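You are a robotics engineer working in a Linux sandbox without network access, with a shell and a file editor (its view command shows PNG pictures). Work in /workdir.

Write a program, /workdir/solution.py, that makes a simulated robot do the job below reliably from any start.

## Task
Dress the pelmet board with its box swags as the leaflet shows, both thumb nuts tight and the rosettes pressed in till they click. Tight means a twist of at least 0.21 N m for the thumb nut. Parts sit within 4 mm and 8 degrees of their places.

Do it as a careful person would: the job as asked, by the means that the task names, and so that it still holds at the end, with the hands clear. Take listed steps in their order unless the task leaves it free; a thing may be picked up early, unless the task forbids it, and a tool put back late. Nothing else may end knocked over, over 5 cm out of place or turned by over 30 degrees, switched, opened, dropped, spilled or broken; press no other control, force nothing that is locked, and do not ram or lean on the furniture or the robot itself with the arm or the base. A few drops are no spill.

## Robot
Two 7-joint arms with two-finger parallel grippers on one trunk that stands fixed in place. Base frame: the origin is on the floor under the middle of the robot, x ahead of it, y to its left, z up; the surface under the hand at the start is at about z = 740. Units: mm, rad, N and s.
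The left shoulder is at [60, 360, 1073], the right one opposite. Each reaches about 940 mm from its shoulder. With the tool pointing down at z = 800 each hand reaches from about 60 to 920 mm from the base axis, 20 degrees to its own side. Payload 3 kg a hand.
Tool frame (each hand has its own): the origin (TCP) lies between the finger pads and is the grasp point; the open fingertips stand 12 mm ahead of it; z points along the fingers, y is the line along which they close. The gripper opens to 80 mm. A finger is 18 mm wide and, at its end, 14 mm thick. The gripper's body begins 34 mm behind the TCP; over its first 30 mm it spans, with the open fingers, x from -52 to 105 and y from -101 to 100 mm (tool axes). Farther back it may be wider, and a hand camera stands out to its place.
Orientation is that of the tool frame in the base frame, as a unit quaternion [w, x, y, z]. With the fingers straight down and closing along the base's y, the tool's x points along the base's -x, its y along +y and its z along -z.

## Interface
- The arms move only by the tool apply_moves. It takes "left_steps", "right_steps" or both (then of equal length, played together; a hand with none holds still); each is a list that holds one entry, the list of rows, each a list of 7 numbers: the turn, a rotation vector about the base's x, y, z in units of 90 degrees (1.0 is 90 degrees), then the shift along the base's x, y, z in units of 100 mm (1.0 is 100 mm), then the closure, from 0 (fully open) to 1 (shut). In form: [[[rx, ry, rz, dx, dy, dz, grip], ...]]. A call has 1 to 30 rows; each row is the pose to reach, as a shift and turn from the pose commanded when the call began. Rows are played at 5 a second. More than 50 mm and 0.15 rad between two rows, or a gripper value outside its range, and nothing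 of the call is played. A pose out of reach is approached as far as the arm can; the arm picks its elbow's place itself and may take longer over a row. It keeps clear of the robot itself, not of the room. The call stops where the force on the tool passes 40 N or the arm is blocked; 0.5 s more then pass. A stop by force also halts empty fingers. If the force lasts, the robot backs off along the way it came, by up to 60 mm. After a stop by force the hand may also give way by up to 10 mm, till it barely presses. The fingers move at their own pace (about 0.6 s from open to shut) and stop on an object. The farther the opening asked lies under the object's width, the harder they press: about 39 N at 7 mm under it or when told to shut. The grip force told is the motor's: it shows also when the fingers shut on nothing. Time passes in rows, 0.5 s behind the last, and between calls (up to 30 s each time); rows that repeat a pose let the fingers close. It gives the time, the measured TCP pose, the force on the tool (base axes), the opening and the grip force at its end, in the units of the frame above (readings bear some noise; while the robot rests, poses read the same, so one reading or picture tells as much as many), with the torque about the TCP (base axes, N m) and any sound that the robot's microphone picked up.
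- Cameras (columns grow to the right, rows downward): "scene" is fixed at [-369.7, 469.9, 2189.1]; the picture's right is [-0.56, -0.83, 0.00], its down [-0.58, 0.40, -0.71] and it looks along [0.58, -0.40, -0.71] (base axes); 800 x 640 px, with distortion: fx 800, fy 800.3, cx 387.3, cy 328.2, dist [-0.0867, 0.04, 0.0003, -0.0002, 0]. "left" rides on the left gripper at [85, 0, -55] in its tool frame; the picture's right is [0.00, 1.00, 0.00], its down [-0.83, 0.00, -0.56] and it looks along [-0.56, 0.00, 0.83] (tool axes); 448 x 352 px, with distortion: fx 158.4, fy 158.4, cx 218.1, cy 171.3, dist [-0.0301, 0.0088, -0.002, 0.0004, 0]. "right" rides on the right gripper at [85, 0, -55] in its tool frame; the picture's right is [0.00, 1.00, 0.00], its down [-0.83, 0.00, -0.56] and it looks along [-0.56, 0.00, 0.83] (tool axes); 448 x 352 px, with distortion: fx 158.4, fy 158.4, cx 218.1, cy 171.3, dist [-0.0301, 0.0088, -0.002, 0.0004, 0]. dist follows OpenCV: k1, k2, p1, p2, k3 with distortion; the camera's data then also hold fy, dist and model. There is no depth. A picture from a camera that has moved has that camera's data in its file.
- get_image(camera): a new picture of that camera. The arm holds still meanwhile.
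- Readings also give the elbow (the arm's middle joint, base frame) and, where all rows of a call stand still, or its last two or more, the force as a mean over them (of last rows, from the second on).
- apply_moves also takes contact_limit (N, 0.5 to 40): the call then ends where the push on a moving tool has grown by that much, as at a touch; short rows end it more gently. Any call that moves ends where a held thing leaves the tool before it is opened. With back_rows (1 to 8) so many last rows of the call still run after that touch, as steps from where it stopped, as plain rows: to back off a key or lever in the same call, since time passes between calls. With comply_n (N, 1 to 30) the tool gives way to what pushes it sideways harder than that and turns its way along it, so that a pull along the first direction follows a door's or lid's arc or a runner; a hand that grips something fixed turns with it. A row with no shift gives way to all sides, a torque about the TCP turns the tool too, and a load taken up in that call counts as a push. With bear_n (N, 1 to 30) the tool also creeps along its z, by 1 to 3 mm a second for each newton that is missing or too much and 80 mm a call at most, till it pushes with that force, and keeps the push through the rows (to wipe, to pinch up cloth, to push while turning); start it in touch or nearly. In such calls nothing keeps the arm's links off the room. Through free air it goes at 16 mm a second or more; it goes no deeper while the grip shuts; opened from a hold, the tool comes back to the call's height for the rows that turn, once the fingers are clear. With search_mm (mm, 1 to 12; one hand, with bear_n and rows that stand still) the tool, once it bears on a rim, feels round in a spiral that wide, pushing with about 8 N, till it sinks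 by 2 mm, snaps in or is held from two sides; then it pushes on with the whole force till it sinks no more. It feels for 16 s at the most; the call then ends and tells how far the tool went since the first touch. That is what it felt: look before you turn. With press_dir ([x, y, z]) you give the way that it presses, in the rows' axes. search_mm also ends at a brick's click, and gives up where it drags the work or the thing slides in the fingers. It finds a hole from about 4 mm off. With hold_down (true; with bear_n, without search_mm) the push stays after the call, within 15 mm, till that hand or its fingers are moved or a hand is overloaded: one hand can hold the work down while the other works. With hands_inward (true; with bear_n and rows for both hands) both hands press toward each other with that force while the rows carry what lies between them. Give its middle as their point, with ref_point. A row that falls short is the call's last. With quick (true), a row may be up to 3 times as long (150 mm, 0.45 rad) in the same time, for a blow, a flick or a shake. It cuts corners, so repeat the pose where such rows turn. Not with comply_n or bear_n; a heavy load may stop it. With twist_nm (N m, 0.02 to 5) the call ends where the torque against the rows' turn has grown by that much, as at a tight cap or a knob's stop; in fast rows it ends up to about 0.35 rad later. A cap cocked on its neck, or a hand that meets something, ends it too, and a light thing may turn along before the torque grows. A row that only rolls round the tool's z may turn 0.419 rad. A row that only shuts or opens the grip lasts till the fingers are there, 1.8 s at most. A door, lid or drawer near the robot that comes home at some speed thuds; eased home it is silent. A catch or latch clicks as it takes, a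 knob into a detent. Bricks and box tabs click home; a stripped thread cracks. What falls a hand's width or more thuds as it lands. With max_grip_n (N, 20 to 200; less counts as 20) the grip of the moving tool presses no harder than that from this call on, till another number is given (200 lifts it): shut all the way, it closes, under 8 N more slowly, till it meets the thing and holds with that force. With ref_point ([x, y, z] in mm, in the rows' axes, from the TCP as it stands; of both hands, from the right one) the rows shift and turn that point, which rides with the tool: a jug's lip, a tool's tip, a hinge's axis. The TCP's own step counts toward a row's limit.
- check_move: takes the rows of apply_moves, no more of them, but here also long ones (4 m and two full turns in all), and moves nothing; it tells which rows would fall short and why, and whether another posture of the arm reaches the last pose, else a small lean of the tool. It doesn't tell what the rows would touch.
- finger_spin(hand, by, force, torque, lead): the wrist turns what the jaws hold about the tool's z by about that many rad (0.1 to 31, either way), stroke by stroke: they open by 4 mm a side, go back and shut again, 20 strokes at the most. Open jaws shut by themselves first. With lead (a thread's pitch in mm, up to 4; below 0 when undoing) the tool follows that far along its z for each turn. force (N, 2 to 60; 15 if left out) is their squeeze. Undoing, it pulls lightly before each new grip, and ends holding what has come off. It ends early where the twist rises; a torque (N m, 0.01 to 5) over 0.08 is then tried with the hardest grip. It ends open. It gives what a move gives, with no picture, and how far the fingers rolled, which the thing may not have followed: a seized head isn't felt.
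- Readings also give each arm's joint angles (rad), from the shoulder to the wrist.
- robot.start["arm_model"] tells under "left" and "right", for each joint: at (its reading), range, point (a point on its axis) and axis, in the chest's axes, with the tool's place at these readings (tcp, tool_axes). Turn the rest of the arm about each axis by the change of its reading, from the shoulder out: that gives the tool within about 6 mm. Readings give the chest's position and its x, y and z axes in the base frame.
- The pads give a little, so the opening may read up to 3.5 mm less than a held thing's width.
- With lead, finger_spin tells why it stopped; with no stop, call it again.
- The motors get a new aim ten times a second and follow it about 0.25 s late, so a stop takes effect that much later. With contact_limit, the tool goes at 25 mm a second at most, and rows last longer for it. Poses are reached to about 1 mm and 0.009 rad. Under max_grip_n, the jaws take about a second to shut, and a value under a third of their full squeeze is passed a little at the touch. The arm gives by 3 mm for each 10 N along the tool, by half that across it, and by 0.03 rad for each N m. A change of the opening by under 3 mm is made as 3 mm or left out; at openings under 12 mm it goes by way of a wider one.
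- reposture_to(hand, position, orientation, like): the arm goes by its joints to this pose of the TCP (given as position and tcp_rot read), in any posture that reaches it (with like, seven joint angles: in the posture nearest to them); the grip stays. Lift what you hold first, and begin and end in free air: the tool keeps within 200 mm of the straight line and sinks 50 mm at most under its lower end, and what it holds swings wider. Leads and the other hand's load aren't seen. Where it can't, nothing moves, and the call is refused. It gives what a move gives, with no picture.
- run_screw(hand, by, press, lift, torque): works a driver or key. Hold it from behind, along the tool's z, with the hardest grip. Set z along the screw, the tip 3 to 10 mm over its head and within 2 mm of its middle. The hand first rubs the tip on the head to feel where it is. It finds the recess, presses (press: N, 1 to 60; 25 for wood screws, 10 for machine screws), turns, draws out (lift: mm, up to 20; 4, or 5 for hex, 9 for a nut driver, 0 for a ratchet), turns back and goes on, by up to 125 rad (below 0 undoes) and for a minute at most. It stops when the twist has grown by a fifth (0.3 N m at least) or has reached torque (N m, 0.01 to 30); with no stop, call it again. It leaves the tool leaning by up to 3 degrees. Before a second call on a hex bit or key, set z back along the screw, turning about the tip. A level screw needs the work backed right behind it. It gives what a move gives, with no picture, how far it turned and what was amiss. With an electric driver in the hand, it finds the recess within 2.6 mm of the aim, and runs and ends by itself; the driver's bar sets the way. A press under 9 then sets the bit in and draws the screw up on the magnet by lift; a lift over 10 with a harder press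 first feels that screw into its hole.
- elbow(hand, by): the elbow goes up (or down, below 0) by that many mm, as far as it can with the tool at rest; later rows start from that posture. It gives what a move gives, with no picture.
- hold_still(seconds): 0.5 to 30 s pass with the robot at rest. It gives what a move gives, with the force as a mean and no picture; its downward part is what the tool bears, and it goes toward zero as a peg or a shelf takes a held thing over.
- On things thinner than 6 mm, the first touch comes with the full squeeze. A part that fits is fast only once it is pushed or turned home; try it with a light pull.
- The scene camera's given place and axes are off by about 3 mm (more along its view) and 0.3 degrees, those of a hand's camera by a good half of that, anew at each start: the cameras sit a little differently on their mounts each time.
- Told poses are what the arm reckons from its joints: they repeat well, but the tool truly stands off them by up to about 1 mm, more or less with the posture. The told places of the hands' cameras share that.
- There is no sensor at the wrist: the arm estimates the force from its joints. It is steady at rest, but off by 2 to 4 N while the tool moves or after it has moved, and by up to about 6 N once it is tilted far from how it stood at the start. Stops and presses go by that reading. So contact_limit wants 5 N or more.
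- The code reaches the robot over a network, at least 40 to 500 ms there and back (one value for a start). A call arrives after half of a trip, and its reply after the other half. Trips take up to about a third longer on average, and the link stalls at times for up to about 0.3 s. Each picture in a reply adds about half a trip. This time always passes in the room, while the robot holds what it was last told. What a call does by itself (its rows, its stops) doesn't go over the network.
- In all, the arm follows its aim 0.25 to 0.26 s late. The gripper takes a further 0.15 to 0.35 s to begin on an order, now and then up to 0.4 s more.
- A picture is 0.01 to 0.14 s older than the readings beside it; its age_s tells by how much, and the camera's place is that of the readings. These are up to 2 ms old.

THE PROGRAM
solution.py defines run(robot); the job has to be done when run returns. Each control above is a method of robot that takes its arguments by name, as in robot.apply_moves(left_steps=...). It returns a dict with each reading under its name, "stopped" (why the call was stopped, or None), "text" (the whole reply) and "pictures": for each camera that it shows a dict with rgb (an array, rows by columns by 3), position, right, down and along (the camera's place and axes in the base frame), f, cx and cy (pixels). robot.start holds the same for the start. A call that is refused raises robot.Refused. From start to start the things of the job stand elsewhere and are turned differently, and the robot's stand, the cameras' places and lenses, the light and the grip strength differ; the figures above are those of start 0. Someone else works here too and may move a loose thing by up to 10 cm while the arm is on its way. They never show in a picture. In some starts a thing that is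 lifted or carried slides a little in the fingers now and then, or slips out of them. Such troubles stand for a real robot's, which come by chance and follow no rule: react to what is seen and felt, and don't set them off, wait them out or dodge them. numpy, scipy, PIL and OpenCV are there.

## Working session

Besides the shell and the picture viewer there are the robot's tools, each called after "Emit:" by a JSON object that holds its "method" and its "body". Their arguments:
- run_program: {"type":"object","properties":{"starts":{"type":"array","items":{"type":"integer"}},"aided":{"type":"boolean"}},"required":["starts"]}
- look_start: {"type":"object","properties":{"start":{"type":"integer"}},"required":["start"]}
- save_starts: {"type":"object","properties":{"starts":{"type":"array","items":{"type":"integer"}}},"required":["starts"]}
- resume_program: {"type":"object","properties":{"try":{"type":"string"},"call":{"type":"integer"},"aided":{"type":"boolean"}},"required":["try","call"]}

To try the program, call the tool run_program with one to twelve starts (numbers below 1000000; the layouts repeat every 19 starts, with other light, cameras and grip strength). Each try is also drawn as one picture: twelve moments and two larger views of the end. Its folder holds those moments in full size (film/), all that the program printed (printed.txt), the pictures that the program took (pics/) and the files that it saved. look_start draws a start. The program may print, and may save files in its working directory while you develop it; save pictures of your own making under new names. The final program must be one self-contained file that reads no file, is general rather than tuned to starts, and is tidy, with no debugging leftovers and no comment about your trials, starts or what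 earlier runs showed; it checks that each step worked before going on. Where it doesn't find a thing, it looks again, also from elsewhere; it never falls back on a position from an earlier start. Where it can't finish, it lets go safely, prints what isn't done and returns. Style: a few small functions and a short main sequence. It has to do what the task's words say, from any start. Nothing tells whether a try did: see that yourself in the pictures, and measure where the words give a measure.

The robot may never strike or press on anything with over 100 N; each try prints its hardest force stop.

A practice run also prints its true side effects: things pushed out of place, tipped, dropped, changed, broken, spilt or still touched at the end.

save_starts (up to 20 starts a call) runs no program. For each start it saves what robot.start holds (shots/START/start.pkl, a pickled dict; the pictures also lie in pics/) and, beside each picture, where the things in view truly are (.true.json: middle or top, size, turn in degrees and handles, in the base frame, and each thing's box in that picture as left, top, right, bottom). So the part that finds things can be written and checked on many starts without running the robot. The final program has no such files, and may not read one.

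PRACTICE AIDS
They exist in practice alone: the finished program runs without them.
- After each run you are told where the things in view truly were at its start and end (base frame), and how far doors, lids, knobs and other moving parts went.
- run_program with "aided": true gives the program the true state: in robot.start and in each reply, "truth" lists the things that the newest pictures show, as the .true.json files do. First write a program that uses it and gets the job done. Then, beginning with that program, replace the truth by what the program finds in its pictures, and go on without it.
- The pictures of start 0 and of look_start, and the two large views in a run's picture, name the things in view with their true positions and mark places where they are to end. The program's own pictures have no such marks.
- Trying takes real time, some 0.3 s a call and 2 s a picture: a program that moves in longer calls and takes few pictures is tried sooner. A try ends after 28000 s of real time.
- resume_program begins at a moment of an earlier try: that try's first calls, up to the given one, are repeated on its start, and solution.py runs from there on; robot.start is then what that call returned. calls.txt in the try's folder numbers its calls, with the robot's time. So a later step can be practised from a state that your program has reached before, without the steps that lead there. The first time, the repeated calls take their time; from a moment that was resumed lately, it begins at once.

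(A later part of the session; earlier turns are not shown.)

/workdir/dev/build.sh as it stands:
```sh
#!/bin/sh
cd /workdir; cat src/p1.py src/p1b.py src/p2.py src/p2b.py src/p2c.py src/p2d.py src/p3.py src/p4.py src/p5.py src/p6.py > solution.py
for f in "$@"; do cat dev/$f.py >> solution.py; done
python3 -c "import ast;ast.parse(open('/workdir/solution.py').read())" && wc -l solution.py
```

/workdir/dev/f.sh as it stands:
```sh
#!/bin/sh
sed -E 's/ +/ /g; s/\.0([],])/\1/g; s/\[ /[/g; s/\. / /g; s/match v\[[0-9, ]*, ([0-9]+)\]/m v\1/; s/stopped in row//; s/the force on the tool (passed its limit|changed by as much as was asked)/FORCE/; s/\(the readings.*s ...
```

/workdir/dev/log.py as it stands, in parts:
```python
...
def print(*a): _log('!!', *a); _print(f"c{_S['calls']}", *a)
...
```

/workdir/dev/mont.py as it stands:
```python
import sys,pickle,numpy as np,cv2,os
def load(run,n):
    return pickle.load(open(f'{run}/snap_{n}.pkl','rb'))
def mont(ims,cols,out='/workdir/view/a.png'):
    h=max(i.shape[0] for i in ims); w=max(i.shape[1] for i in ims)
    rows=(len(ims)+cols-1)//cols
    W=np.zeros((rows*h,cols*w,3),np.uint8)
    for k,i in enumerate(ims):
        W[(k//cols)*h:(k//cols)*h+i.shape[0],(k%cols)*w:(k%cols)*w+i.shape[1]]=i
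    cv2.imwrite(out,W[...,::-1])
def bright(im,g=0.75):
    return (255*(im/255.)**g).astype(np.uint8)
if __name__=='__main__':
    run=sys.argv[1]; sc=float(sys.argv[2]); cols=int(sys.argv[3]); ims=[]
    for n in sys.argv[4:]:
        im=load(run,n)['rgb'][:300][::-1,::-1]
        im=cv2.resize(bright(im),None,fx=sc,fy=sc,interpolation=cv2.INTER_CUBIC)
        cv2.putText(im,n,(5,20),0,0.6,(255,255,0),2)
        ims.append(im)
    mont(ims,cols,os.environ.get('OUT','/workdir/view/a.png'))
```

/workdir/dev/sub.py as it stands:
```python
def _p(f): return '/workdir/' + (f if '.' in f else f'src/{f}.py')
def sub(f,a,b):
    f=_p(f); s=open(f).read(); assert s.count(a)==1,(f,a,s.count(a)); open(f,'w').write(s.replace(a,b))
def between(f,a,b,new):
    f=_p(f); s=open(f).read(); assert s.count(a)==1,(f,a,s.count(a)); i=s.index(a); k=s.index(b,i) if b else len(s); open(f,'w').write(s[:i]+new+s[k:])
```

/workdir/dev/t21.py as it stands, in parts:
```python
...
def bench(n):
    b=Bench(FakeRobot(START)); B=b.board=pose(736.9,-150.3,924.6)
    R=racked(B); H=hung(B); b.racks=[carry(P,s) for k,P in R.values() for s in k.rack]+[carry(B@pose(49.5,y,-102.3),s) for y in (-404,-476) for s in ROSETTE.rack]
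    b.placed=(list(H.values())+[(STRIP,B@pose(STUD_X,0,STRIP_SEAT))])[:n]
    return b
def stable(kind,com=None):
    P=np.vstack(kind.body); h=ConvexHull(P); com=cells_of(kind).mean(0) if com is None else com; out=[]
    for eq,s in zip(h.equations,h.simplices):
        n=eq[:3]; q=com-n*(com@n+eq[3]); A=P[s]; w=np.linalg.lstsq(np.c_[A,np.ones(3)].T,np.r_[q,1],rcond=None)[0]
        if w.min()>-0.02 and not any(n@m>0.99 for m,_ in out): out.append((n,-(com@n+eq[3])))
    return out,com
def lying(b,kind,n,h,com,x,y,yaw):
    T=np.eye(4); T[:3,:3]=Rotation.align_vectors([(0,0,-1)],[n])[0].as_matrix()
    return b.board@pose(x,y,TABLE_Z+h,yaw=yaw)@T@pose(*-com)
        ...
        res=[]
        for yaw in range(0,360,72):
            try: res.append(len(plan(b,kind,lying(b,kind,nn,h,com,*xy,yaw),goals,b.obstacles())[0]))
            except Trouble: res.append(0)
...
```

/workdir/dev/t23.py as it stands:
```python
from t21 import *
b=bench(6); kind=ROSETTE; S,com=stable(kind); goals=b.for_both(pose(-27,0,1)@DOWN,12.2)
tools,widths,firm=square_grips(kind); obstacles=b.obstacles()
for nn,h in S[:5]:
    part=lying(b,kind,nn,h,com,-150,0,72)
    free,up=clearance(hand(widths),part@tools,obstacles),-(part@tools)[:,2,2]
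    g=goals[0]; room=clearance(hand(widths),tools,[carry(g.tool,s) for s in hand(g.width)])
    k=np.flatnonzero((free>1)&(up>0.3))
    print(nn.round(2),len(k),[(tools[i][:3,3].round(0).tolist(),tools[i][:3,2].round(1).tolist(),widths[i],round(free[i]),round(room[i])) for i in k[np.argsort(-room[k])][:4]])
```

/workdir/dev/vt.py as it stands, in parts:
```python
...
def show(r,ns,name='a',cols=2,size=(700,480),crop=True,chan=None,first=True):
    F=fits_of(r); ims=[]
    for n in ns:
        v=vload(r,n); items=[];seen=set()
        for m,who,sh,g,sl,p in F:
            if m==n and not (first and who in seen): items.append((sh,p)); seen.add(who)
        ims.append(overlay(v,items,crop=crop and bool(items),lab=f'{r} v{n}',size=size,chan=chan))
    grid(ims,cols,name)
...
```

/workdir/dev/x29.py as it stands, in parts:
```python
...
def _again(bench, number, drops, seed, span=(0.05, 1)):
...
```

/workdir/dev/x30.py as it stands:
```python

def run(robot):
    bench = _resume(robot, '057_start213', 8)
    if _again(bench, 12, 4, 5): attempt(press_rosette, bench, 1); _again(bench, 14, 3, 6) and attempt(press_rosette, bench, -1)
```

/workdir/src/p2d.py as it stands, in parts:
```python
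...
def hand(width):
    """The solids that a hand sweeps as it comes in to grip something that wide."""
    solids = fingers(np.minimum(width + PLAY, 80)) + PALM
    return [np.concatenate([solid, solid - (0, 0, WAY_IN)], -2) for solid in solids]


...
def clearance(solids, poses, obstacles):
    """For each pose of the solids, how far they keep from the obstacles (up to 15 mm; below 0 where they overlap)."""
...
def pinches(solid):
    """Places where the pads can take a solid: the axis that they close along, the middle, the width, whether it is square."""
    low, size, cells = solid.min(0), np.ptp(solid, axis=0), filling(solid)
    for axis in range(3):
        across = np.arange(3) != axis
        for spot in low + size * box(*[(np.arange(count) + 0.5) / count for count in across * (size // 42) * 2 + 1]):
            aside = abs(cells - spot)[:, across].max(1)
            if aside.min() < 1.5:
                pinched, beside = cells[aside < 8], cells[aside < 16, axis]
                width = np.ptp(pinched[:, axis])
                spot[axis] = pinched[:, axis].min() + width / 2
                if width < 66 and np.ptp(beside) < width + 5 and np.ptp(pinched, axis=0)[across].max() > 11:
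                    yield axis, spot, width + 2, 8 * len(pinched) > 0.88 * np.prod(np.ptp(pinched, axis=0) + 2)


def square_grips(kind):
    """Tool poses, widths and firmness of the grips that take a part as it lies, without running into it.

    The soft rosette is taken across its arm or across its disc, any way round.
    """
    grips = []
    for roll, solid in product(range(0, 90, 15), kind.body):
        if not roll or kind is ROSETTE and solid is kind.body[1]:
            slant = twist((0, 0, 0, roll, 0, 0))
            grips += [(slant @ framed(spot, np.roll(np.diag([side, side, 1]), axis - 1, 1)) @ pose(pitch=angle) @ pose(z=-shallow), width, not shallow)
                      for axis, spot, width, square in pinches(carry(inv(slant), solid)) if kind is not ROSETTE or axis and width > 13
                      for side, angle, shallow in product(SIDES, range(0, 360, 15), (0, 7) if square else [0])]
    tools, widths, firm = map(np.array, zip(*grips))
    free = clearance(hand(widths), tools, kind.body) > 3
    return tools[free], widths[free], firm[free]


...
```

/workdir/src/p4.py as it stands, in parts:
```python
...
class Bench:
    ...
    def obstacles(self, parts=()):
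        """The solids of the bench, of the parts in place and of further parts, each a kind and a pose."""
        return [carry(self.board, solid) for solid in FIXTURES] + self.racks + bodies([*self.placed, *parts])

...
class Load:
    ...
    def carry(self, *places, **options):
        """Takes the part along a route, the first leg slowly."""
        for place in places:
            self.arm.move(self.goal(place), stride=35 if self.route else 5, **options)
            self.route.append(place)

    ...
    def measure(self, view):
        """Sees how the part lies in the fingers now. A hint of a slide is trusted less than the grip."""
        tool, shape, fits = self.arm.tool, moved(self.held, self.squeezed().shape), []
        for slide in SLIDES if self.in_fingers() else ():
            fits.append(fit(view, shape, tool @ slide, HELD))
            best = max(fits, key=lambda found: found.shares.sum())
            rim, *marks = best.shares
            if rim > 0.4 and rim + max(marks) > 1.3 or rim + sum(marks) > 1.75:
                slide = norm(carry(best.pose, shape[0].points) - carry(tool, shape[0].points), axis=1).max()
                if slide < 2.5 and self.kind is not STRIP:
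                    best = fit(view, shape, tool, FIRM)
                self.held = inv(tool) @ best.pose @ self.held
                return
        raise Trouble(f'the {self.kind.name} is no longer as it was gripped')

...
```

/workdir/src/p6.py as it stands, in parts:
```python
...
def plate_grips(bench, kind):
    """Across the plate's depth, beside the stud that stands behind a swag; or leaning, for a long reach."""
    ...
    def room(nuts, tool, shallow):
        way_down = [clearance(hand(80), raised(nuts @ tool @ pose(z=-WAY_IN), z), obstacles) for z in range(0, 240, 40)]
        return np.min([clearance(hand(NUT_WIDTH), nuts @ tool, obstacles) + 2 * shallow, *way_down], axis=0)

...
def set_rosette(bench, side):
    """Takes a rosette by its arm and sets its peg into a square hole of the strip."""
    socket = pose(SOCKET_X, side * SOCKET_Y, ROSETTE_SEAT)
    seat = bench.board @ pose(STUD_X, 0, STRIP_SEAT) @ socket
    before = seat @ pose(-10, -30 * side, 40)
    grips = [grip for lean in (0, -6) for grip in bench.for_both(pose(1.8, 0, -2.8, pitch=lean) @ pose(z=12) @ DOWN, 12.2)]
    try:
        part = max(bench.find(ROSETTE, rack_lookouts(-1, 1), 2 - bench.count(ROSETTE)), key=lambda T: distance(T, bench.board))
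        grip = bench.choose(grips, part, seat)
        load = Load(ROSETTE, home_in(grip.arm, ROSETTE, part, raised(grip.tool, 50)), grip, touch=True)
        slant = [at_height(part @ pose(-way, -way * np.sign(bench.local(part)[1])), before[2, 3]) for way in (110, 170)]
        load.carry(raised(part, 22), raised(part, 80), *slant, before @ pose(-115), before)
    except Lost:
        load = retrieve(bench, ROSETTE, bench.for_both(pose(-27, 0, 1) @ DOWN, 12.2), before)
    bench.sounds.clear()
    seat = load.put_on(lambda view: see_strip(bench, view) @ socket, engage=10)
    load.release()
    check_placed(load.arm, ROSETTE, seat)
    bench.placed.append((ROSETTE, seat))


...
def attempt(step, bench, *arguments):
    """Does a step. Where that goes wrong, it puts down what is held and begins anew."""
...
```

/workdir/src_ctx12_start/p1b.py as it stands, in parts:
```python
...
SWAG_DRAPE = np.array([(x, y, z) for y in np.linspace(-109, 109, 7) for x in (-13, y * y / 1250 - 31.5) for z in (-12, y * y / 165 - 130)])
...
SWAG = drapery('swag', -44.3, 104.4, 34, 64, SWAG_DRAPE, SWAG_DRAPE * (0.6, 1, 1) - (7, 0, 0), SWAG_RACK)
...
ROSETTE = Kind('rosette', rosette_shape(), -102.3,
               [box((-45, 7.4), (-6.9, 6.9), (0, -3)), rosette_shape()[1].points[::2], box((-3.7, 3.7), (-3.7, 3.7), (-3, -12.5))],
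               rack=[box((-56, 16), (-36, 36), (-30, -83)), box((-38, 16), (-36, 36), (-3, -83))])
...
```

```bash
cd /workdir/dev && sed -i 's/pose(-27, 0, 1) @ DOWN/pose(-29, 0, 1) @ DOWN/' ../src/p6.py && sed -i 's/pose(-27,0,1)/pose(-29,0,1)/' t21.py t23.py && sed -i 's/try: res.append(len(plan(b,kind,lying(b,kind,nn,h,com,\*xy,yaw),goals,b.obstacles())\[0\]))/try: t=time.time(); ch=plan(b,kind,lying(b,kind,nn,h,com,*xy,yaw),goals,b.obstacles())[0]; res.append("%s:%.0fs"%("L" if ch[0].loose else len(ch),time.time()-t))/; s/range(0,360,72)/range(0,360,130)/' t21.py && (timeout 400 python3 t21.py ros > /tmp/a.txt & timeout 400 python3 t21.py swag > /tmp/b.txt; wait); cat /tmp/a.txt /tmp/b.txt | ./f.sh 100
```

```text
ros [0.19 -0.93 0.3 ] 16 ['3:1s', '3:3s', '3:3s']
ros [0.27 0.57 -0.78] 18 ['3:1s', '3:1s', '3:1s']
ros [0.16 0.58 0.8 ] 16 ['3:2s', '3:1s', '3:4s']
ros [0.16 -0.58 0.8 ] 16 ['3:1s', '3:1s', '3:2s']
ros [0.24 -0.97 0 ] 17 ['3:1s', '3:1s', '3:1s']
ros [0.19 0.93 0.3 ] 16 ['3:1s', '3:5s', '3:4s']
ros [0.26 -0.92 -0.3 ] 16 ['3:1s', '3:1s', '3:1s']
ros [0.26 0.92 -0.3 ] 17 ['3:1s', '3:2s', '3:7s']
ros [0.24 0.97 -0 ] 17 ['3:1s', '3:2s', '3:6s']
ros [0.27 -0.57 -0.78] 17 ['3:1s', '3:1s', '3:1s']
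ros [0.2 0 0.98] 15 ['3:6s', '3:1s', '3:1s']
ros [-1 -0 -0.] 16 ['2:1s', '2:1s', '2:1s']
ros [0.29 -0 -0.96] 17 ['3:1s', '1:1s', '1:1s']
swag [0.98 0 -0.2 ] 21 ['L:5s', 'L:5s', 'L:5s']
swag [0 0 1.] 55 ['2:1s', '2:1s', '2:1s']
swag [-0 -1 -0.] 109 ['2:1s', '2:1s', '1:1s']
swag [0 0.55 -0.83] 76 ['1:1s', '3:3s', '2:1s']
swag [0 -0.55 -0.83] 75 ['1:1s', '1:1s', '3:3s']
swag [0 0.22 -0.98] 73 ['1:1s', '1:1s', '1:1s']
swag [0 -0.22 -0.98] 73 ['1:1s', '1:1s', '1:1s']
swag [-1 0.03 -0 ] 12 ['L:5s', 'L:5s', 'L:5s']
swag [-0 1 -0.] 109 ['1:1s', '2:1s', '2:1s']
```

```bash
cd /workdir; dev/build.sh log drop res x29 x30; cd dev; cat > t23.py <<'EOF'
from t21 import *
b=bench(0); kind=SWAG; S,com=stable(kind); goals=plate_grips(b,kind)
tools,widths,firm=square_grips(kind); obstacles=b.obstacles(); print(len(tools))
for nn,h in (S[0],S[7]):
    part=lying(b,kind,nn,h,com,-110,560,72)
    free,up=clearance(hand(widths),part@tools,obstacles),-(part@tools)[:,2,2]
    g=goals[0]; room=clearance(hand(widths),tools,[carry(g.tool,s) for s in hand(g.width)])
    k=np.flatnonzero((free>-3)&(up>0.3))
    print(nn.round(2),len(k),clearance(kind.body,part[None],obstacles[1:]),[(tools[i][:3,3].round(0).tolist(),tools[i][:3,2].round(1).tolist(),widths[i],round(free[i]),round(room[i])) for i in k[np.argsort(-free[k])][:6]])
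print([(a,s.round(0).tolist(),w) for sol in kind.body for a,s,w,q in pinches(sol)][::3])
EOF
python3 t23.py | sed 's/np.float64//g' | ./f.sh 900
```

```text
1686 solution.py
500
[0.98 0 -0.2 ] 0 [15.] []
[-1 0.03 -0 ] 0 [15.] []
[(0, [-18, -99, -47], (10.0)), (0, [-20, -79, -47], (14.0)), (0, [-22, -59, -71], (16.0)), (0, [-22, -40, -118], (18.0)), (0, [-22, -40, -47], (18.0)), (0, [-22, -20, -95], (18.0)), (0, [-22, -20, -24], (18.0)), (0, [-22, 0, -71], (18.0)), (0, [-22, 20, -118], (18.0)), (0, [-22, 20, -47], (18.0)), (0, [-22, 40, -95], (18.0)), (0, [-22, 40, -24], (18.0)), (0, [-22, 59, -47], (16.0)), (0, [-20, 79, -47], (14.0)), (0, [-18, 99, -24], (10.0)), (0, [-6, 0, -6], (34.0)), (2, [-6, -42, -5], (12.0)), (2, [-6, 21, -5], (12.0))]
```

Emit:
{"method": "resume_program", "body": {"try": "057_start213", "call": 287, "aided": true}}

```text
start 213: the program ran to its end; ended at 2182 s after 457 calls; force stops 0; side effects: pm rosette1 is still touched; picture: runs/061_start213/film.png
truly, at the start (base frame, mm): sample swag middle [587.0, 235.0, 815.0], turned -90.0 degrees; sample swag middle [587.0, -535.0, 815.0], turned -90.0 degrees; pleated tail middle [733.0, 160.0, 832.0], turned -90.0 degrees; pleated tail middle [733.0, -460.0, 832.0], turned -90.0 degrees; fabric bell middle [732.0, 260.0, 858.0], turned -90.0 degrees; cover strip middle [667.0, -142.0, 756.0], turned -99.0 degrees; thumb nut middle [555.0, -64.0, 747.0], turned -104.0 degrees; gold rosette middle [760.0, -554.0, 814.0], turned -90.0 degrees; thumb nut middle [551.0, -140.0, 747.0], turned -95.0 degrees; gold rosette middle [760.0, -626.0, 814.0], turned -90.0 degrees
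truly, at the end (base frame, mm): sample swag middle [727.0, -36.0, 870.0], turned -90.0 degrees; sample swag middle [726.0, -264.0, 870.0], turned -90.0 degrees; pleated tail middle [723.0, 52.0, 852.0], turned -90.0 degrees; pleated tail middle [723.0, -353.0, 852.0], turned -90.0 degrees; fabric bell middle [722.0, -150.0, 878.0], turned -90.0 degrees; cover strip middle [751.0, -150.0, 943.0], turned -90.0 degrees; thumb nut middle [764.0, -40.0, 956.0], turned -126.0 degrees; gold rosette middle [760.0, -554.0, 814.0], turned -90.0 degrees; gold rosette middle [616.0, -151.0, 757.0], turned -87.0 degrees
c23 the held thing left the tool
c112 the held thing left the tool
c174 stopped (left hand): the held thing left the tool
c214 the rosette had to be drawn out of a corner
c289 the rosette is no longer as it was gripped
c368 the rosette is no longer as it was gripped
c447 the rosette is no longer as it was gripped
LOST after 2 drops
```

```bash
cd /workdir; cat runs/061_start213/log.txt | grep -vE "search|sink/|open/.* o (80|[2-7][0-9]\.)|home_in" | awk '!/measure/ || c++%6==0' | dev/f.sh 200 | head -90
```

```text
 TRUTH gold rosette [760 -626 814 -90 1.] tool [676.11 -549.94 1073.85]
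 c11 t942 r open/apply_ [50.68 -476.38 -91.18 0.32 -5.96 0.02] F [1.1, 0.7, 1.8] o 8.1 
 c21 t964 r carry/apply_ [-121.37 172.41 77.43 0.2 -6.07 -0.09] F [2.8, -0.7, 1] o 26.1 thud 
 DROP rosette near [-123 172 66.] call 22
 c23 t968 r open/apply_ [-121.47 172.21 77.43 0.2 -6.07 -0.09] F [2.7, -0.8, 1] o 0.0 
!! the held thing left the tool
 TRUTH gold rosette [638 72 757 49 134.] tool [637.17 250.03 1074.64]
 c37 m v6 q 0.49 centre [-100 220 -170.] up [-0.22 0.83 -0.52] TRUE [-99 222 -168.] tilt 134 vs 121 9s
 c51 m v9 q 0.54 centre [-101 219 -168.] up [-0.21 0.8 -0.56] TRUE [-99 222 -168.] tilt 134 vs 124 13s
 PLAN [('r', [-49, -0, -8], [0.3, -0.8, 0.5], 40), ('l', [-1, 0, -2], [-1, 0, 0], 14), ('r', [-29, 0, 1], [0, 0, -1], 12)] down [0.1 0.02 -0.99] out [-2 -0 30.] 1s
 c59 m v10 RE centre [-100 220 -168.] up [-0.22 0.78 -0.58] TRUE [-99 222 -168.] tilt 134 vs 126 moved [-0 -1 -0 2 -1 -0.]
 drift [-1.53 0.03 0.04 -0.36 -0.38 -0 ]
 TRUTH gold rosette [605 1 1187 127 100.] tool [610.68 -19.03 1172.9 ]
 drift [-0.11 1.07 -0.56 -0.04 -0.11 -0.14]
 c75 m v13 RE centre [-132 153 263.] up [0.6 0.8 -0.06] TRUE [-132 151 262.] tilt 100 vs 94 moved [2 1 -1 -0 2 2.]
 c75 v13 hand_over at [-128.93 172.07 274.92 93.94 69.22 105.68] moved [-0.77 -0.5 -0.13 0.09 0.81 0.03] [0.77 0.64 0 ]
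 c78 t1137 l open/apply_ [-129.57 171.21 274.83 -53.04 -5.19 19.83] F [1.8, 6.1, 1.5] o 11.3 
 q c82 travel [-0.01 -0.36 -0.1 2.1 0.46 1.27 -1.2 ] [-196.11 -191.62 318.25]
 q c83 travel [-0.24 -0.53 -0.22 2.13 -0.11 1.52 -0.42] [-336.39 -410.95 318.48]
 TRUTH gold rosette [615 -1 1173 -7 51.] tool [606.57 10.88 1193.82]
 drift [-1.18 0.76 -0.33 -0.02 -0.29 0.12]
 c92 m v16 RE centre [-123 152 251.] up [0.68 -0.35 0.64] TRUE [-122 149 248.] tilt 51 vs 50 moved [1 0 0 0 -2 1.]
 c92 v16 hand_over at [-131.23 160.61 270.47 19.52 -50.73 92.63] moved [-0.67 0.39 -0.09 -0.35 2.16 0.37] [0.85 0.77 0.95]
 c95 t1163 r open/apply_ [-123.69 139.31 252.25 19.47 -50.26 92.35] F [-0.4, 5.4, -0.5] o 7.8 
 q c99 travel [-0.02 -0.38 -0.06 2.08 0.37 1.25 -1.09] [-195.62 488.79 333.74]
 q c100 travel [-0.23 -0.53 -0.23 2.13 -0.11 1.52 -0.42] [-338.55 709.25 317.5 ]
 TRUTH gold rosette [703 22 981 -90 9.] tool [700.77 22.73 990.39]
 c106 v17 measure at moved [1.36 -0.48 0.29 0.07 1.08 -0.37] [0.31 0.71 0.64]
 HELD TRUE [-34 172 56.] tilt 9 vs 1 est [-33 172 57.]
 c110 t1192 r carry/apply_ [-149.07 173.04 65.93 -0.15 -0.69 0.02] F [1.7, -0.1, -3.3] o 26.1 thud 
 DROP rosette near [-123 172 66.] call 111
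 c112 t1195 r open/apply_ [-149.07 172.74 65.93 -0.15 -0.69 0.02] F [1.7, -0.1, -3.2] o 0.0 
!! the held thing left the tool
 TRUTH gold rosette [611 65 757 63 162.] tool [637.14 249.83 1074.91]
 c125 m v21 q 0.55 centre [-125 214 -170.] up [-0.19 0.46 -0.87] TRUE [-126 214 -168.] tilt 162 vs 150 9s
 c139 m v24 q 0.61 centre [-125 214 -170.] up [-0.24 0.37 -0.9 ] TRUE [-126 214 -168.] tilt 162 vs 154 13s
 PLAN [('r', [-51, 3, -14], [0.3, -0.5, 0.8], 40), ('l', [-1, 0, -2], [-1, 0, 0], 14), ('r', [-29, 0, 1], [0, 0, -1], 12)] down [0.08 0.1 -0.99] out [-2 -2 30.] 2s
 c146 m v25 RE centre [-124 214 -170.] up [-0.24 0.37 -0.9 ] TRUE [-126 214 -168.] tilt 162 vs 154 moved [1 -0 -1 -0 1 -0.]
 TRUTH gold rosette [608 1 1186 163 124.] tool [611 -24.3 1175.14]
 drift [-0.49 0.89 -0.95 0.11 -0.13 -0.14]
 c162 m v28 RE centre [-131 156 263.] up [0.56 0.67 -0.48] TRUE [-129 151 261.] tilt 124 vs 119 moved [4 -1 -1 0 -0 -1.]
 c162 v28 hand_over at [-129.55 176.77 271.1 109.52 102.43 88.77] moved [-1.18 -0.22 -0.15 0.12 0.78 1.26] [0.52 0.82 0 ]
 c165 t1359 l open/apply_ [-130.68 176.11 271.33 -57.14 10.77 46.5 ] F [-0.3, 3.6, 1.6] o 9.3 
 q c169 travel [-0.01 -0.37 -0.1 2.1 0.46 1.27 -1.2 ] [-196.6 -193.72 318.05]
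 q c170 travel [-0.24 -0.52 -0.22 2.13 -0.11 1.52 -0.43] [-336.29 -411.25 318.88]
 c174 t1375 l swing/repost [-130.25 161.91 267.34 -26.71 -42.44 -74.85] F [-0.2, 2.6, 0.3] o 0.0 thud, thud stopped (left hand): the held thing left the tool 
!! stopped (left hand): the held thing left the tool
 q c177 travel [0.22 0.04 0.11 1.89 0.43 0.99 -0.62] [-109.67 257.34 233.08]
 q c178 travel [0.18 0.09 0.01 1.79 -0 1.26 0.18] [-99.51 400.65 210.49]
 TRUTH gold rosette [617 -98 757 2 134.] tool [636.73 249.61 1074.75]
 c187 m v32 q 0.62 centre [-121 49 -169.] up [-0.19 0.85 -0.5 ] TRUE [-120 51 -168.] tilt 134 vs 120 10s
 c199 m v35 q 0.69 centre [-121 49 -170.] up [-0.2 0.84 -0.5 ] TRUE [-120 51 -168.] tilt 134 vs 120 14s
 PLAN [('rL', [-24, 5, -5], [0.2, -0.8, 0.5], 62)] down [-0.02 0.01 -1 ] out [-18 -0 25.] 9s
 c206 m v36 RE centre [-121 49 -170.] up [-0.2 0.84 -0.5 ] TRUE [-120 51 -168.] tilt 134 vs 120 moved [-1 0 0 0 -1 0.]
!! the rosette had to be drawn out of a corner
 TRUTH gold rosette [598 -104 757 4 134.] tool [637.26 250.25 1074.6 ]
 c226 m v40 q 0.62 centre [-140 43 -168.] up [-0.19 0.84 -0.51] TRUE [-139 45 -168.] tilt 134 vs 121 9s
 c238 m v43 q 0.67 centre [-140 44 -169.] up [-0.2 0.78 -0.59] TRUE [-139 45 -168.] tilt 134 vs 126 14s
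 PLAN [('r', [-53, 5, -11], [0.5, -0.8, 0.4], 40), ('l', [-1, 0, -2], [-1, 0, 0], 14), ('r', [-29, 0, 1], [0, 0, -1], 12)] down [0.07 -0.33 -0.94] out [-1 7 29.] 3s
 drift [-0.77 0.88 -0.39 -0.1 -0.22 0.03]
 c244 m v44 RE centre [-140 44 -169.] up [-0.2 0.78 -0.59] TRUE [-139 45 -168.] tilt 134 vs 126 moved [-0 -0 -0 0 -0 -0.]
 TRUTH gold rosette [607 3 1185 133 105.] tool [609.79 -25.74 1175.31]
 c258 m v47 RE centre [-130 153 259.] up [0.47 0.87 -0.12] TRUE [-130 153 260.] tilt 105 vs 97 moved [-2 0 -0 -0 0 0.]
 c258 v47 hand_over at [-125.62 175.02 268.81 91.48 71.62 95.09] moved [0.78 -0.21 0.22 0.17 0.19 0.54] [0.67 0.82 0 ]
 c261 t1676 l open/apply_ [-126.97 172.22 268.23 -61.6 -1.52 17.02] F [-0.2, 4, 1.3] o 11.0 
 q c265 travel [-0.03 -0.35 -0.12 2.1 0.53 1.32 0.31] [-201.2 -192.93 312.25]
 q c266 travel [-0.23 -0.52 -0.23 2.13 -0.11 1.52 -0.43] [-335.29 -410.95 318.68]
 TRUTH gold rosette [615 2 1174 -6 52.] tool [606.57 10.87 1193.67]
 drift [-1.01 0.47 -0.62 -0.09 -0.25 0.22]
 c275 m v50 RE centre [-124 155 252.] up [0.68 -0.35 0.65] TRUE [-122 152 249.] tilt 52 vs 50 moved [4 0 -1 0 -2 1.]
 c275 v50 hand_over at [-131.13 163.43 271.8 20.59 -50.4 92.68] moved [-0.69 -0.37 0.22 -0 1.53 -0.63] [0.88 0.86 0.68]
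 c278 t1702 r open/apply_ [-123.6 142.61 252.65 20.16 -50.46 92.6 ] F [-0.3, 3.9, -1.8] o 7.8 
 q c282 travel [-0.01 -0.38 -0.07 2.08 0.37 1.25 -1.1 ] [-196.12 487.99 333.54]
 q c283 travel [-0.23 -0.52 -0.22 2.13 -0.11 1.52 -0.41] [-337.65 708.45 318 ]
 TRUTH gold rosette [703 22 982 -90 5.] tool [700.64 22.75 991.05]
 c289 v51 measure at moved [-1.33 -0.32 -0.29 0.08 0.23 -0.6 ] [0.41 0.34 0.64]
 c289 v51 measure at moved [0.58 -0.43 -0.05 0.06 0.86 -0.35] [0.19 0.15 0.5 ]
!! MEASURE the rosette is no longer as it was gripped
!! the rosette is no longer as it was gripped
 TRUTH gold rosette [616 -147 753 -86 24.] tool [637.48 250.7 1074.63]
 c309 m v55 q 0.56 centre [-118 1 -171.] up [-0.28 -0.64 0.71] TRUE [-121 2 -172.] tilt 24 vs 44 10s
 c320 m v58 q 0.62 centre [-118 2 -173.] up [-0.31 -0.43 0.85] TRUE [-121 2 -172.] tilt 24 vs 32 14s
 PLAN [('r', [-49, -0, -8], [0.3, 0.5, -0.8], 40), ('l', [-1, 0, -2], [0, 0, 1], 14), ('r', [-29, 0, 1], [0, 0, -1], 12)] down [-0.05 0.05 -1 ] out [1 -1 30.] 2s
 c325 m v59 RE centre [-118 2 -173.] up [-0.31 -0.42 0.85] TRUE [-121 2 -172.] tilt 24 vs 32 moved [0 0 -0 0 0 1.]
 TRUTH gold rosette [609 2 1184 -180 98.] tool [613.7 0.04 1208.19]
 drift [-1.16 0.29 -1.33 0.19 -0.1 -0.12]
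 c339 m v62 RE centre [-130 152 255.] up [-0.97 -0.18 -0.14] TRUE [-128 152 259.] tilt 98 vs 98 moved [2 -1 3 -0 -2 -1.]
 c339 v62 hand_over at [-132.15 145.45 233.05 57.48 89 -63.39] moved [-1.12 -0.18 0.1 0.18 -0.04 -0.33] [0.42 0.52 0.95]
 c342 t1898 l open/apply_ [-133.21 146.98 233.44 -68.58 64.4 91.12] F [-2.4, 2.4, 2.9] o 8.1 
 q c346 travel [-0.04 -0.35 -0.11 2.15 0.72 1.35 0.51] [-205.77 -163.95 307.93]
```

```bash
cd /workdir; cat dev/vt.py | head -60; grep -E "measure" runs/061_start213/log.txt | dev/f.sh 120 | awk '{print $2}' | uniq -c
```

```text
import sys,pickle,glob,numpy as np,cv2
np.set_printoptions(suppress=True,precision=2,linewidth=170)
sys.path.insert(0,'/workdir/dev')
from mont import mont,load,bright
src=''.join(open(f'/workdir/src/{n}.py').read() for n in ('p1','p1b','p2','p2b','p2c','p2d') if glob.glob(f'/workdir/src/{n}.py'))
exec(src)
def tcp(state,h):
    T=pose(*state[h+'_position']); q=state[h+'_tcp_rot']; T[:3,:3]=Rotation.from_quat([*q[1:],q[0]]).as_matrix(); return T
def six(T): return np.r_[T[:3,3],Rotation.from_matrix(T[:3,:3]).as_rotvec(degrees=True)]
def overlay(view,items,sc=3,crop=True,pad=25,lab='',chan=None,size=None):
    im=(np.clip(view.rgb/1.7,0,1)**0.8*255).astype(np.uint8)
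    if chan is not None:
        c=view.rgb@np.array(COLOURS[chan]); im=np.repeat(np.clip(128+c*200,0,255).astype(np.uint8)[...,None],3,2)
    pts=[]
    for shape,T in items:
        for o in shape:
            p,n,off,c=edges(view,o,T,2.5); px=view.project(carry(T,p)); pts.append(np.c_[px,(c>0.03)&(abs(off)<1)])
    pts=np.vstack(pts) if pts else np.zeros((0,3))
    x0,y0,x1,y1=0,0,448,300
    if crop and len(pts):
        x0,y0=np.maximum(pts[:,:2].min(0)-pad,0).astype(int); x1,y1=np.minimum(pts[:,:2].max(0)+pad,(448,300)).astype(int)
    if size: sc=min(size[0]/(x1-x0),size[1]/(y1-y0))
    im=cv2.resize(im[y0:y1,x0:x1],None,fx=sc,fy=sc,interpolation=cv2.INTER_CUBIC)
    for u,v,ok in pts:
        cv2.circle(im,(int(round(((u-x0+.5)*sc-.5)*16)),int(round(((v-y0+.5)*sc-.5)*16))),18,(0,255,0) if ok else (0,160,255),-1,cv2.LINE_AA,4)
    im=im[::-1,::-1].copy(); cv2.putText(im,lab,(4,14),0,0.45,(255,255,0),1)
    return im
def start(n): return pickle.load(open(f'/workdir/shots/{n}/start.pkl','rb'))

def rundir(r):
    g=glob.glob(f'/workdir/runs/{r}') or glob.glob(f'/workdir/runs/{r}_*'); return g[0]
def vload(r,n):
    d=pickle.load(open(f'{rundir(r)}/v{n:03d}.pkl','rb')); v=View(d['pic'],-d['tool'][:3,:3]@d['err'],[carry(d['tool'],f) for f in fingers(d['opening'])]); v.tool=d['tool']; v.d=d; v.n=n; return v
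def fits_of(r): return [(n,who,[Outline(*o) for o in sh],g,sl,p) for n,who,sh,g,sl,p in pickle.load(open(f'{rundir(r)}/fits.pkl','rb'))]
def grid(ims,cols,name):
    h=max(i.shape[0] for i in ims); w=max(i.shape[1] for i in ims); rows=(len(ims)+cols-1)//cols
    out=np.zeros((rows*h,cols*w,3),np.uint8)
    for k,i in enumerate(ims): out[k//cols*h:k//cols*h+i.shape[0],k%cols*w:k%cols*w+i.shape[1]]=i
    cv2.imwrite(f'/workdir/view/{name}.png',out[...,::-1])
def show(r,ns,name='a',cols=2,size=(700,480),crop=True,chan=None,first=True):
    F=fits_of(r); ims=[]
    for n in ns:
        v=vload(r,n); items=[];seen=set()
        for m,who,sh,g,sl,p in F:
            if m==n and not (first and who in seen): items.append((sh,p)); seen.add(who)
        ims.append(overlay(v,items,crop=crop and bool(items),lab=f'{r} v{n}',size=size,chan=chan))
    grid(ims,cols,name)
def raw(r,n,sc=1.7,box=None):
    v=vload(r,n); im=(np.clip(v.rgb/1.7,0,1)**0.8*255).astype(np.uint8)[:290][::-1,::-1]
    if box: im=im[box[1]:box[3],box[0]:box[2]]
    im=cv2.resize(im,None,fx=sc,fy=sc,interpolation=cv2.INTER_CUBIC).copy(); cv2.putText(im,f'{r} v{n}',(4,14),0,0.45,(255,255,0),1); return im
      3 v17
     11 v51
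     11 v66
     11 v81
```

```bash
cd /workdir/dev && python3 -c "
from vt import *
show('061_start213',[17,51,66,81],cols=2,size=(560,400))"; grep -E "v(17|51|66|81) measure" ../runs/061_start213/log.txt | awk 'NR<=4 || NR==15 || NR==26' | ./f.sh 120; tail -5 ../runs/061_start213/log.txt | ./f.sh 150
```

```text
 c106 v17 measure at moved [1.36 -0.48 0.29 0.07 1.08 -0.37] [0.31 0.71 0.64]
 c106 v17 measure at moved [1.12 -0.28 0.75 0.08 -1.51 -0.23] [0.41 0.56 0.3 ]
 c106 v17 measure at moved [-1.75 -0.43 -0.71 0.01 0.82 -0.29] [0.28 0.68 0.82]
 c289 v51 measure at moved [1.23 -0.29 0.5 0.05 0.18 -0.26] [0.31 0.5 0.73]
 c368 v66 measure at moved [-1.2 0.51 -0.05 -0.11 -0.52 0.66] [0.21 0.71 0.64]
 c447 v81 measure at moved [0.01 -0.58 -0.29 0.12 -0.27 -0.72] [0.31 0.56 0.73]
 c447 v81 measure at moved [-0.26 -0.54 -0.21 0.14 0.72 -0.63] [0.19 0.26 0.64]
 c447 v81 measure at moved [-0.49 0.02 0.14 0 -0.45 0.2 ] [0.14 0.58 0.18]
!! MEASURE the rosette is no longer as it was gripped
!! the rosette is no longer as it was gripped
 c455 t2182 r open/apply_ [-130.25 -1.05 -154.87 0.42 0.23 0.14] F [1, 0.6, 0.5] o 20.9 
```

View /workdir/view/a.png

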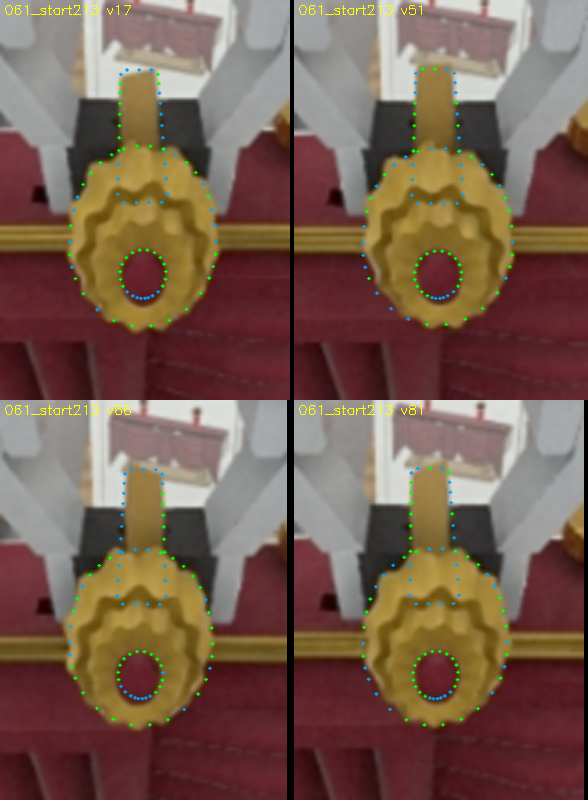

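```bash
cd /workdir && python3 - <<'EOF'
import sys; sys.path.insert(0,'dev')
from sub import *
sub('p4',"rim + sum(marks) > 1.75:","rim + sum(marks) > (1.35 if self.kind is ROSETTE else 1.75):")
sub('p2d',"(0, 7) if square","(0, 9) if square")
sub('p2d',"if not roll or kind is ROSETTE and solid is kind.body[1]:","if not roll or solid is ROSETTE.body[1] or solid is SWAG_DRAPE:")
sub('p2d',"np.ptp(beside) < width + 5","np.ptp(beside) < width + 9")
sub('p2d',"if kind is not ROSETTE or axis and width > 13\n","\n                      if (axis or not roll) and (kind is not ROSETTE or axis and width > 13)\n")
sub('dev/x30.py',"_again(bench, 12, 4, 5): attempt(press_rosette, bench, 1); _again(bench, 14, 3, 6)","_again(bench, 12, 1, 7): attempt(press_rosette, bench, 1); _again(bench, 14, 2, 8)")
EOF
cd dev; sed -i 's/^print(\[(a,s.round.*/print(sorted({(*t[:3,3].round(-1).tolist(),*t[:3,1].round(1).tolist(),w) for t,w,f in zip(tools,widths,firm) if f and w>36 and t[2,1]>0}))/' t23.py; python3 t23.py | sed 's/np.float64//g' | ./f.sh 700;  timeout 400 python3 t21.py swag | ./f.sh 100; cd ..; dev/build.sh log drop res x29 x30
```

```text
594
[0.98 0 -0.2 ] 16 [15.] [([-22, 105, -35], [0.3, -0.9, -0.3], (52.0), 6, 15), ([-22, 105, -35], [0.3, -0.9, -0.2], (52.0), 6, 15), ([-22, 105, -35], [1, 0, 0], (52.0), 6, 15), ([-22, 105, -35], [1, 0, 0], (52.0), 6, 15), ([-22, 105, -35], [1, -0.2, -0.1], (52.0), 6, 15), ([-22, 105, -35], [1, -0.2, -0.1], (52.0), 6, 15)]
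[-1 0.03 -0 ] 5 [15.] [([3, 42, -5], [-1, -0, 0], (12.0), 15, 3), ([3, 42, -5], [-1, 0, 0], (12.0), 15, -4), ([3, 21, -5], [-1, 0, 0], (12.0), 1, -7), ([3, 21, -5], [-1, -0, 0], (12.0), 1, -7), ([-22, -105, -35], [-1, 0, -0], (52.0), -3, -4)]
[(-20, -100, -40, 0, 0.3, 1, (52.0)), (-20, -90, -40, 0, 0.5, 0.9, (66.0)), (-20, 90, -40, 0, -0.5, 0.9, (66.0)), (-20, 100, -40, 0, -0.3, 1, (52.0))]
swag [0.98 0 -0.2 ] 21 ['2:2s', '3:5s', '2:2s']
swag [0 0 1.] 55 ['2:2s', '2:2s', '2:2s']
swag [-0 -1 -0.] 109 ['2:2s', '2:2s', '1:2s']
swag [0 0.55 -0.83] 76 ['1:1s', '3:3s', '2:2s']
swag [0 -0.55 -0.83] 75 ['1:1s', '1:2s', '3:4s']
swag [0 0.22 -0.98] 73 ['1:1s', '1:1s', '1:2s']
swag [0 -0.22 -0.98] 73 ['1:1s', '1:1s', '1:1s']
swag [-1 0.03 -0 ] 12 ['3:3s', '3:2s', '3:3s']
swag [-0 1 -0.] 109 ['1:2s', '2:2s', '2:2s']
1687 solution.py
```

Emit:
{"method": "resume_program", "body": {"try": "057_start213", "call": 287, "aided": true}}

```text
start 213: the program ran to its end; ended at 2293 s after 496 calls; force stops 0; side effects: none; picture: runs/062_start213/film.png
truly, at the start (base frame, mm): sample swag middle [587.0, 235.0, 815.0], turned -90.0 degrees; sample swag middle [587.0, -535.0, 815.0], turned -90.0 degrees; pleated tail middle [733.0, 160.0, 832.0], turned -90.0 degrees; pleated tail middle [733.0, -460.0, 832.0], turned -90.0 degrees; fabric bell middle [732.0, 260.0, 858.0], turned -90.0 degrees; cover strip middle [667.0, -142.0, 756.0], turned -99.0 degrees; thumb nut middle [555.0, -64.0, 747.0], turned -104.0 degrees; gold rosette middle [760.0, -554.0, 814.0], turned -90.0 degrees; thumb nut middle [551.0, -140.0, 747.0], turned -95.0 degrees; gold rosette middle [760.0, -626.0, 814.0], turned -90.0 degrees
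truly, at the end (base frame, mm): sample swag middle [727.0, -36.0, 870.0], turned -90.0 degrees; sample swag middle [726.0, -264.0, 870.0], turned -90.0 degrees; pleated tail middle [723.0, 52.0, 852.0], turned -90.0 degrees; pleated tail middle [723.0, -353.0, 851.0], turned -90.0 degrees; fabric bell middle [722.0, -150.0, 878.0], turned -90.0 degrees; cover strip middle [751.0, -150.0, 943.0], turned -90.0 degrees; thumb nut middle [764.0, -40.0, 956.0], turned -126.0 degrees; gold rosette middle [714.0, -351.0, 943.0], turned -90.0 degrees; thumb nut middle [764.0, -260.0, 956.0], turned -112.0 degrees; gold rosette middle [715.0, 53.0, 943.0], turned -91.0 degrees; pelmet leaflet middle [1067.0, -151.0, 973.0], turned -92.0 degrees
c23 the held thing left the tool
PLACED after 1 drops
c133 the held thing left the tool
c170 the rosette had to be drawn out of a corner
c224 stopped (left hand): the held thing left the tool
c275 the rosette is not where it was
c366 the held thing left the tool
c403 the rosette had to be drawn out of a corner
PLACED after 2 drops
```

```bash
cd /workdir; awk '/^ +c1[3-9][0-9] /{p=1} p' runs/062_start213/log.txt | grep -vE "search|sink/|open/.* o (80|[2-7][0-9]\.)|home_in|  q c|drift|measure at" | dev/f.sh 190 | head -70
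```

```text
 c131 t1224 r carry/apply_ [-59.16 -294.04 77.01 0.08 0.11 -0.21] F [2.4, 1.3, 1.1] o 26.1 thud 
 DROP rosette near [-61 -294 67.] call 132
 c133 t1228 r open/apply_ [-59.16 -294.04 76.91 0.08 0.11 -0.21] F [2.4, 1.3, 1.1] o 0.0 
!! the held thing left the tool
 TRUTH gold rosette [670 -398 757 45 162.] tool [635.93 251.06 1075.86]
 c146 m v25 q 0.54 centre [-64 -249 -169.] up [-0.21 0.08 -0.97] TRUE [-66 -248 -168.] tilt 162 vs 167 11s
 c157 m v28 q 0.59 centre [-64 -249 -170.] up [-0.24 0.04 -0.97] TRUE [-66 -248 -168.] tilt 162 vs 166 13s
 PLAN [('rL', [-50, -0, -10], [0.4, -0.2, 0.9], 40)] down [0.25 0.01 -0.97] out [-81 -0 24.] 10s
 c162 m v29 RE centre [-63 -250 -170.] up [-0.25 0.04 -0.97] TRUE [-66 -248 -168.] tilt 162 vs 165 moved [1 0 0 0 -0 1.]
!! the rosette had to be drawn out of a corner
 TRUTH gold rosette [590 -398 757 48 162.] tool [636.75 249.99 1075.33]
 c182 m v33 q 0.60 centre [-145 -248 -170.] up [-0.21 -0.04 -0.98] TRUE [-146 -249 -168.] tilt 162 vs 168 10s
 c193 m v36 q 0.65 centre [-145 -249 -170.] up [-0.23 -0.09 -0.97] TRUE [-146 -249 -168.] tilt 162 vs 166 14s
 PLAN [('r', [-49, -0, -8], [0.3, 0, 1], 40), ('l', [-1, 0, -2], [-1, 0, 0], 14), ('r', [-29, 0, 1], [0, 0, -1], 12)] down [0.08 0.05 -1 ] out [-2 -1 30.] 2s
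 c198 m v37 RE centre [-145 -249 -170.] up [-0.23 -0.1 -0.97] TRUE [-146 -249 -168.] tilt 162 vs 165 moved [0 -0 -0 0 -0 -0.]
 TRUTH gold rosette [609 -1 1189 -176 139.] tool [612.56 -21.3 1174.96]
 c213 m v40 RE centre [-130 156 268.] up [0.56 0.34 -0.75] TRUE [-128 149 264.] tilt 139 vs 139 moved [7 0 0 -0 -0 -0.]
 c213 v40 hand_over at [-132.34 177.36 273.53 -106.62 -117.46 -56.13] moved [-0.9 -0.59 -0.24 0.04 -0.81 1.22] [0.5 0.82 0 ]
 c216 t1500 l open/apply_ [-131.68 175.91 274.23 -54 26.22 73.09] F [-1.3, 4, 0] o 8.1 
 c224 t1514 l swing/repost [-131.16 167.51 268.83 -42.85 -22.01 -19.81] F [0.2, 0.7, 0.2] o 0.0 thud stopped (left hand): the held thing left the tool 
!! stopped (left hand): the held thing left the tool
 TRUTH gold rosette [595 -195 757 -17 134.] tool [637.62 249.7 1075.33]
 c236 m v44 q 0.60 centre [-143 -47 -169.] up [-0.22 -0.83 -0.51] TRUE [-141 -46 -168.] tilt 134 vs 120 13s
 c247 m v47 q 0.68 centre [-142 -48 -170.] up [-0.21 -0.77 -0.6 ] TRUE [-141 -46 -168.] tilt 134 vs 127 18s
 PLAN [('r', [-49, -6, -15], [0, 0.7, 0.7], 40), ('l', [-1, 0, -2], [-1, 0, 0], 14), ('r', [-29, 0, 1], [0, 0, -1], 12)] down [0.15 0.2 -0.97] out [-3 -4 29.] 3s
 c253 m v48 RE centre [-142 -48 -170.] up [-0.21 -0.77 -0.6 ] TRUE [-141 -46 -168.] tilt 134 vs 127 moved [1 -0 -0 -0 1 0.]
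 TRUTH gold rosette [612 2 1185 -149 149.] tool [620.03 -21.16 1177.68]
!! the rosette is not where it was
 TRUTH gold rosette [636 -149 757 80 134.] tool [636.83 250.14 1074.69]
 c296 m v55 q 0.42 centre [-98 2 -168.] up [-0.17 -0.68 -0.71] TRUE [-101 1 -168.] tilt 134 vs 135 14s
 c307 m v58 q 0.52 centre [-97 1 -170.] up [-0.21 -0.65 -0.73] TRUE [-101 1 -168.] tilt 134 vs 137 19s
 PLAN [('r', [-49, 0, -8], [0.3, 0.7, 0.7], 40), ('l', [-1, 0, -2], [-1, 0, 0], 14), ('r', [-29, 0, 1], [0, 0, -1], 12)] down [0.05 -0.05 -1 ] out [-1 1 30.] 2s
 c312 m v59 RE centre [-97 1 -170.] up [-0.22 -0.66 -0.72] TRUE [-101 1 -168.] tilt 134 vs 136 moved [-0 0 0 0 -0 0.]
 TRUTH gold rosette [609 -2 1189 -153 152.] tool [619.62 -19.89 1178.14]
 c328 m v62 RE centre [-131 153 267.] up [0.43 0.11 -0.9 ] TRUE [-128 148 264.] tilt 152 vs 154 moved [4 -1 -1 0 1 -0.]
 c328 v62 hand_over at [-141.67 174.08 268.79 -82.08 -136.23 -26.9 ] moved [-0.06 -0.54 0.06 -0.13 0.34 -0.41] [0.62 0.68 0 ]
 c331 t1870 l open/apply_ [-140.57 172.39 269.73 -66.92 33.87 98.19] F [1.8, 5.5, 2.3] o 9.0 
 TRUTH gold rosette [615 -4 1170 3 46.] tool [607.1 10.97 1192.7 ]
 c348 m v65 RE centre [-123 151 248.] up [0.67 -0.34 0.66] TRUE [-122 146 245.] tilt 46 vs 49 moved [-1 0 -2 -0 -0 -0.]
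 c348 v65 hand_over at [-129.25 159.42 267.38 19.33 -48.61 91.59] moved [-1.64 -0.74 0.17 0.51 2.13 -0.2 ] [0.77 0.59 0.68]
 c351 t1901 r open/apply_ [-122.59 137.72 249.65 19.41 -48.92 91.94] F [-1.4, 2.7, -1.6] o 8.1 
 TRUTH gold rosette [702 -321 984 -90 4.] tool [700.09 -321.92 991.81]
 HELD TRUE [-34 -171 59.] tilt 4 vs 0 est [-30 -172 58.]
 c364 t1922 r carry/apply_ [-35.55 -172.59 67.84 -0.03 -0.23 0.25] F [1.6, 0.2, -1] o 26.4 thud 
 DROP rosette near [-7 -173 67.] call 365
 c366 t1926 r open/apply_ [-35.55 -172.59 67.84 -0.03 -0.23 0.25] F [1.6, 0.1, -1.1] o 0.0 
!! the held thing left the tool
 TRUTH gold rosette [622 -364 753 34 48.] tool [636.94 250.58 1075.21]
 c379 m v70 q 0.53 centre [-117 -213 -173.] up [-0.32 0.84 0.43] TRUE [-114 -215 -172.] tilt 48 vs 65 13s
 c390 m v73 q 0.66 centre [-116 -213 -173.] up [-0.31 0.75 0.58] TRUE [-114 -215 -172.] tilt 48 vs 55 19s
 PLAN [('rL', [-51, -0, -8], [0, -0.8, -0.5], 42)] down [0.28 -0.12 -0.95] out [-30 2 24.] 14s
 c395 m v74 RE centre [-116 -213 -173.] up [-0.32 0.76 0.57] TRUE [-114 -215 -172.] tilt 48 vs 55 moved [-0 -0 -0 0 0 -0.]
!! the rosette had to be drawn out of a corner
 TRUTH gold rosette [593 -361 753 34 48.] tool [637.68 249.94 1074.69]
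 c415 m v78 q 0.57 centre [-147 -210 -172.] up [-0.32 0.86 0.39] TRUE [-143 -212 -172.] tilt 48 vs 67 13s
 c426 m v81 q 0.66 centre [-146 -210 -172.] up [-0.31 0.78 0.54] TRUE [-143 -212 -172.] tilt 48 vs 58 20s
 PLAN [('r', [-49, 0, -8], [0.3, -0.8, -0.5], 40), ('l', [-1, 0, -2], [-1, 0, 0], 14), ('r', [-29, 0, 1], [0, 0, -1], 12)] down [0.09 0.02 -1 ] out [-2 -0 30.] 2s
 c433 m v82 RE centre [-146 -209 -172.] up [-0.31 0.79 0.52] TRUE [-143 -212 -172.] tilt 48 vs 59 moved [1 0 -0 1 1 0.]
 TRUTH gold rosette [606 1 1182 27 38.] tool [611.65 -18.63 1169.33]
 c447 m v85 RE centre [-130 152 259.] up [0.6 0.47 0.65] TRUE [-131 151 257.] tilt 38 vs 49 moved [-1 1 1 -0 -1 1.]
 c447 v85 hand_over at [-129.59 164.56 277.54 58.28 6.35 109.43] moved [-1.33 1.27 -0.43 0.14 0.11 1.11] [0.57 0.73 0 ]
 c450 t2221 l open/apply_ [-130.25 165.21 276.33 -45.08 -30.73 -37.32] F [-3.4, 4.1, 1.2] o 10.4 
 c463 m v88 RE centre [-124 154 250.] up [0.67 -0.36 0.65] TRUE [-121 150 247.] tilt 53 vs 50 moved [2 0 -2 -1 -1 0.]
 c463 v88 hand_over at [-131.25 162.56 269.45 18.27 -51.17 93 ] moved [-0.84 0.37 -0.11 -0.16 1.88 1.27] [0.64 0.64 0.82]
 c466 t2246 r open/apply_ [-123.5 141.11 251.85 18.44 -50.89 93.06] F [0.7, 3.3, -0.9] o 7.8 
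 TRUTH gold rosette [702 -322 982 -89 12.] tool [699.58 -321.15 991.71]
 HELD TRUE [-34 -172 57.] tilt 12 vs 0 est [-30 -171 58.]
 c477 v90 see_strip at [28.38 0.42 22.81 0 -0 -0.08] moved [1.08 0.42 0.51 0 -0 -0.08] [0.81 0 0.46 0 0.4 ]
 c481 t2275 r bear/apply_ [-24.28 -200.69 28.36 1.57 -1.95 -0.21] F [1.1, 2.1, 1] o 13.0 row 9 (right hand): it sank and bears again, or is held from two sides 
 TRUTH gold rosette [715 -351 944 -90 3.] tool [711.37 -350.75 997.58]
```

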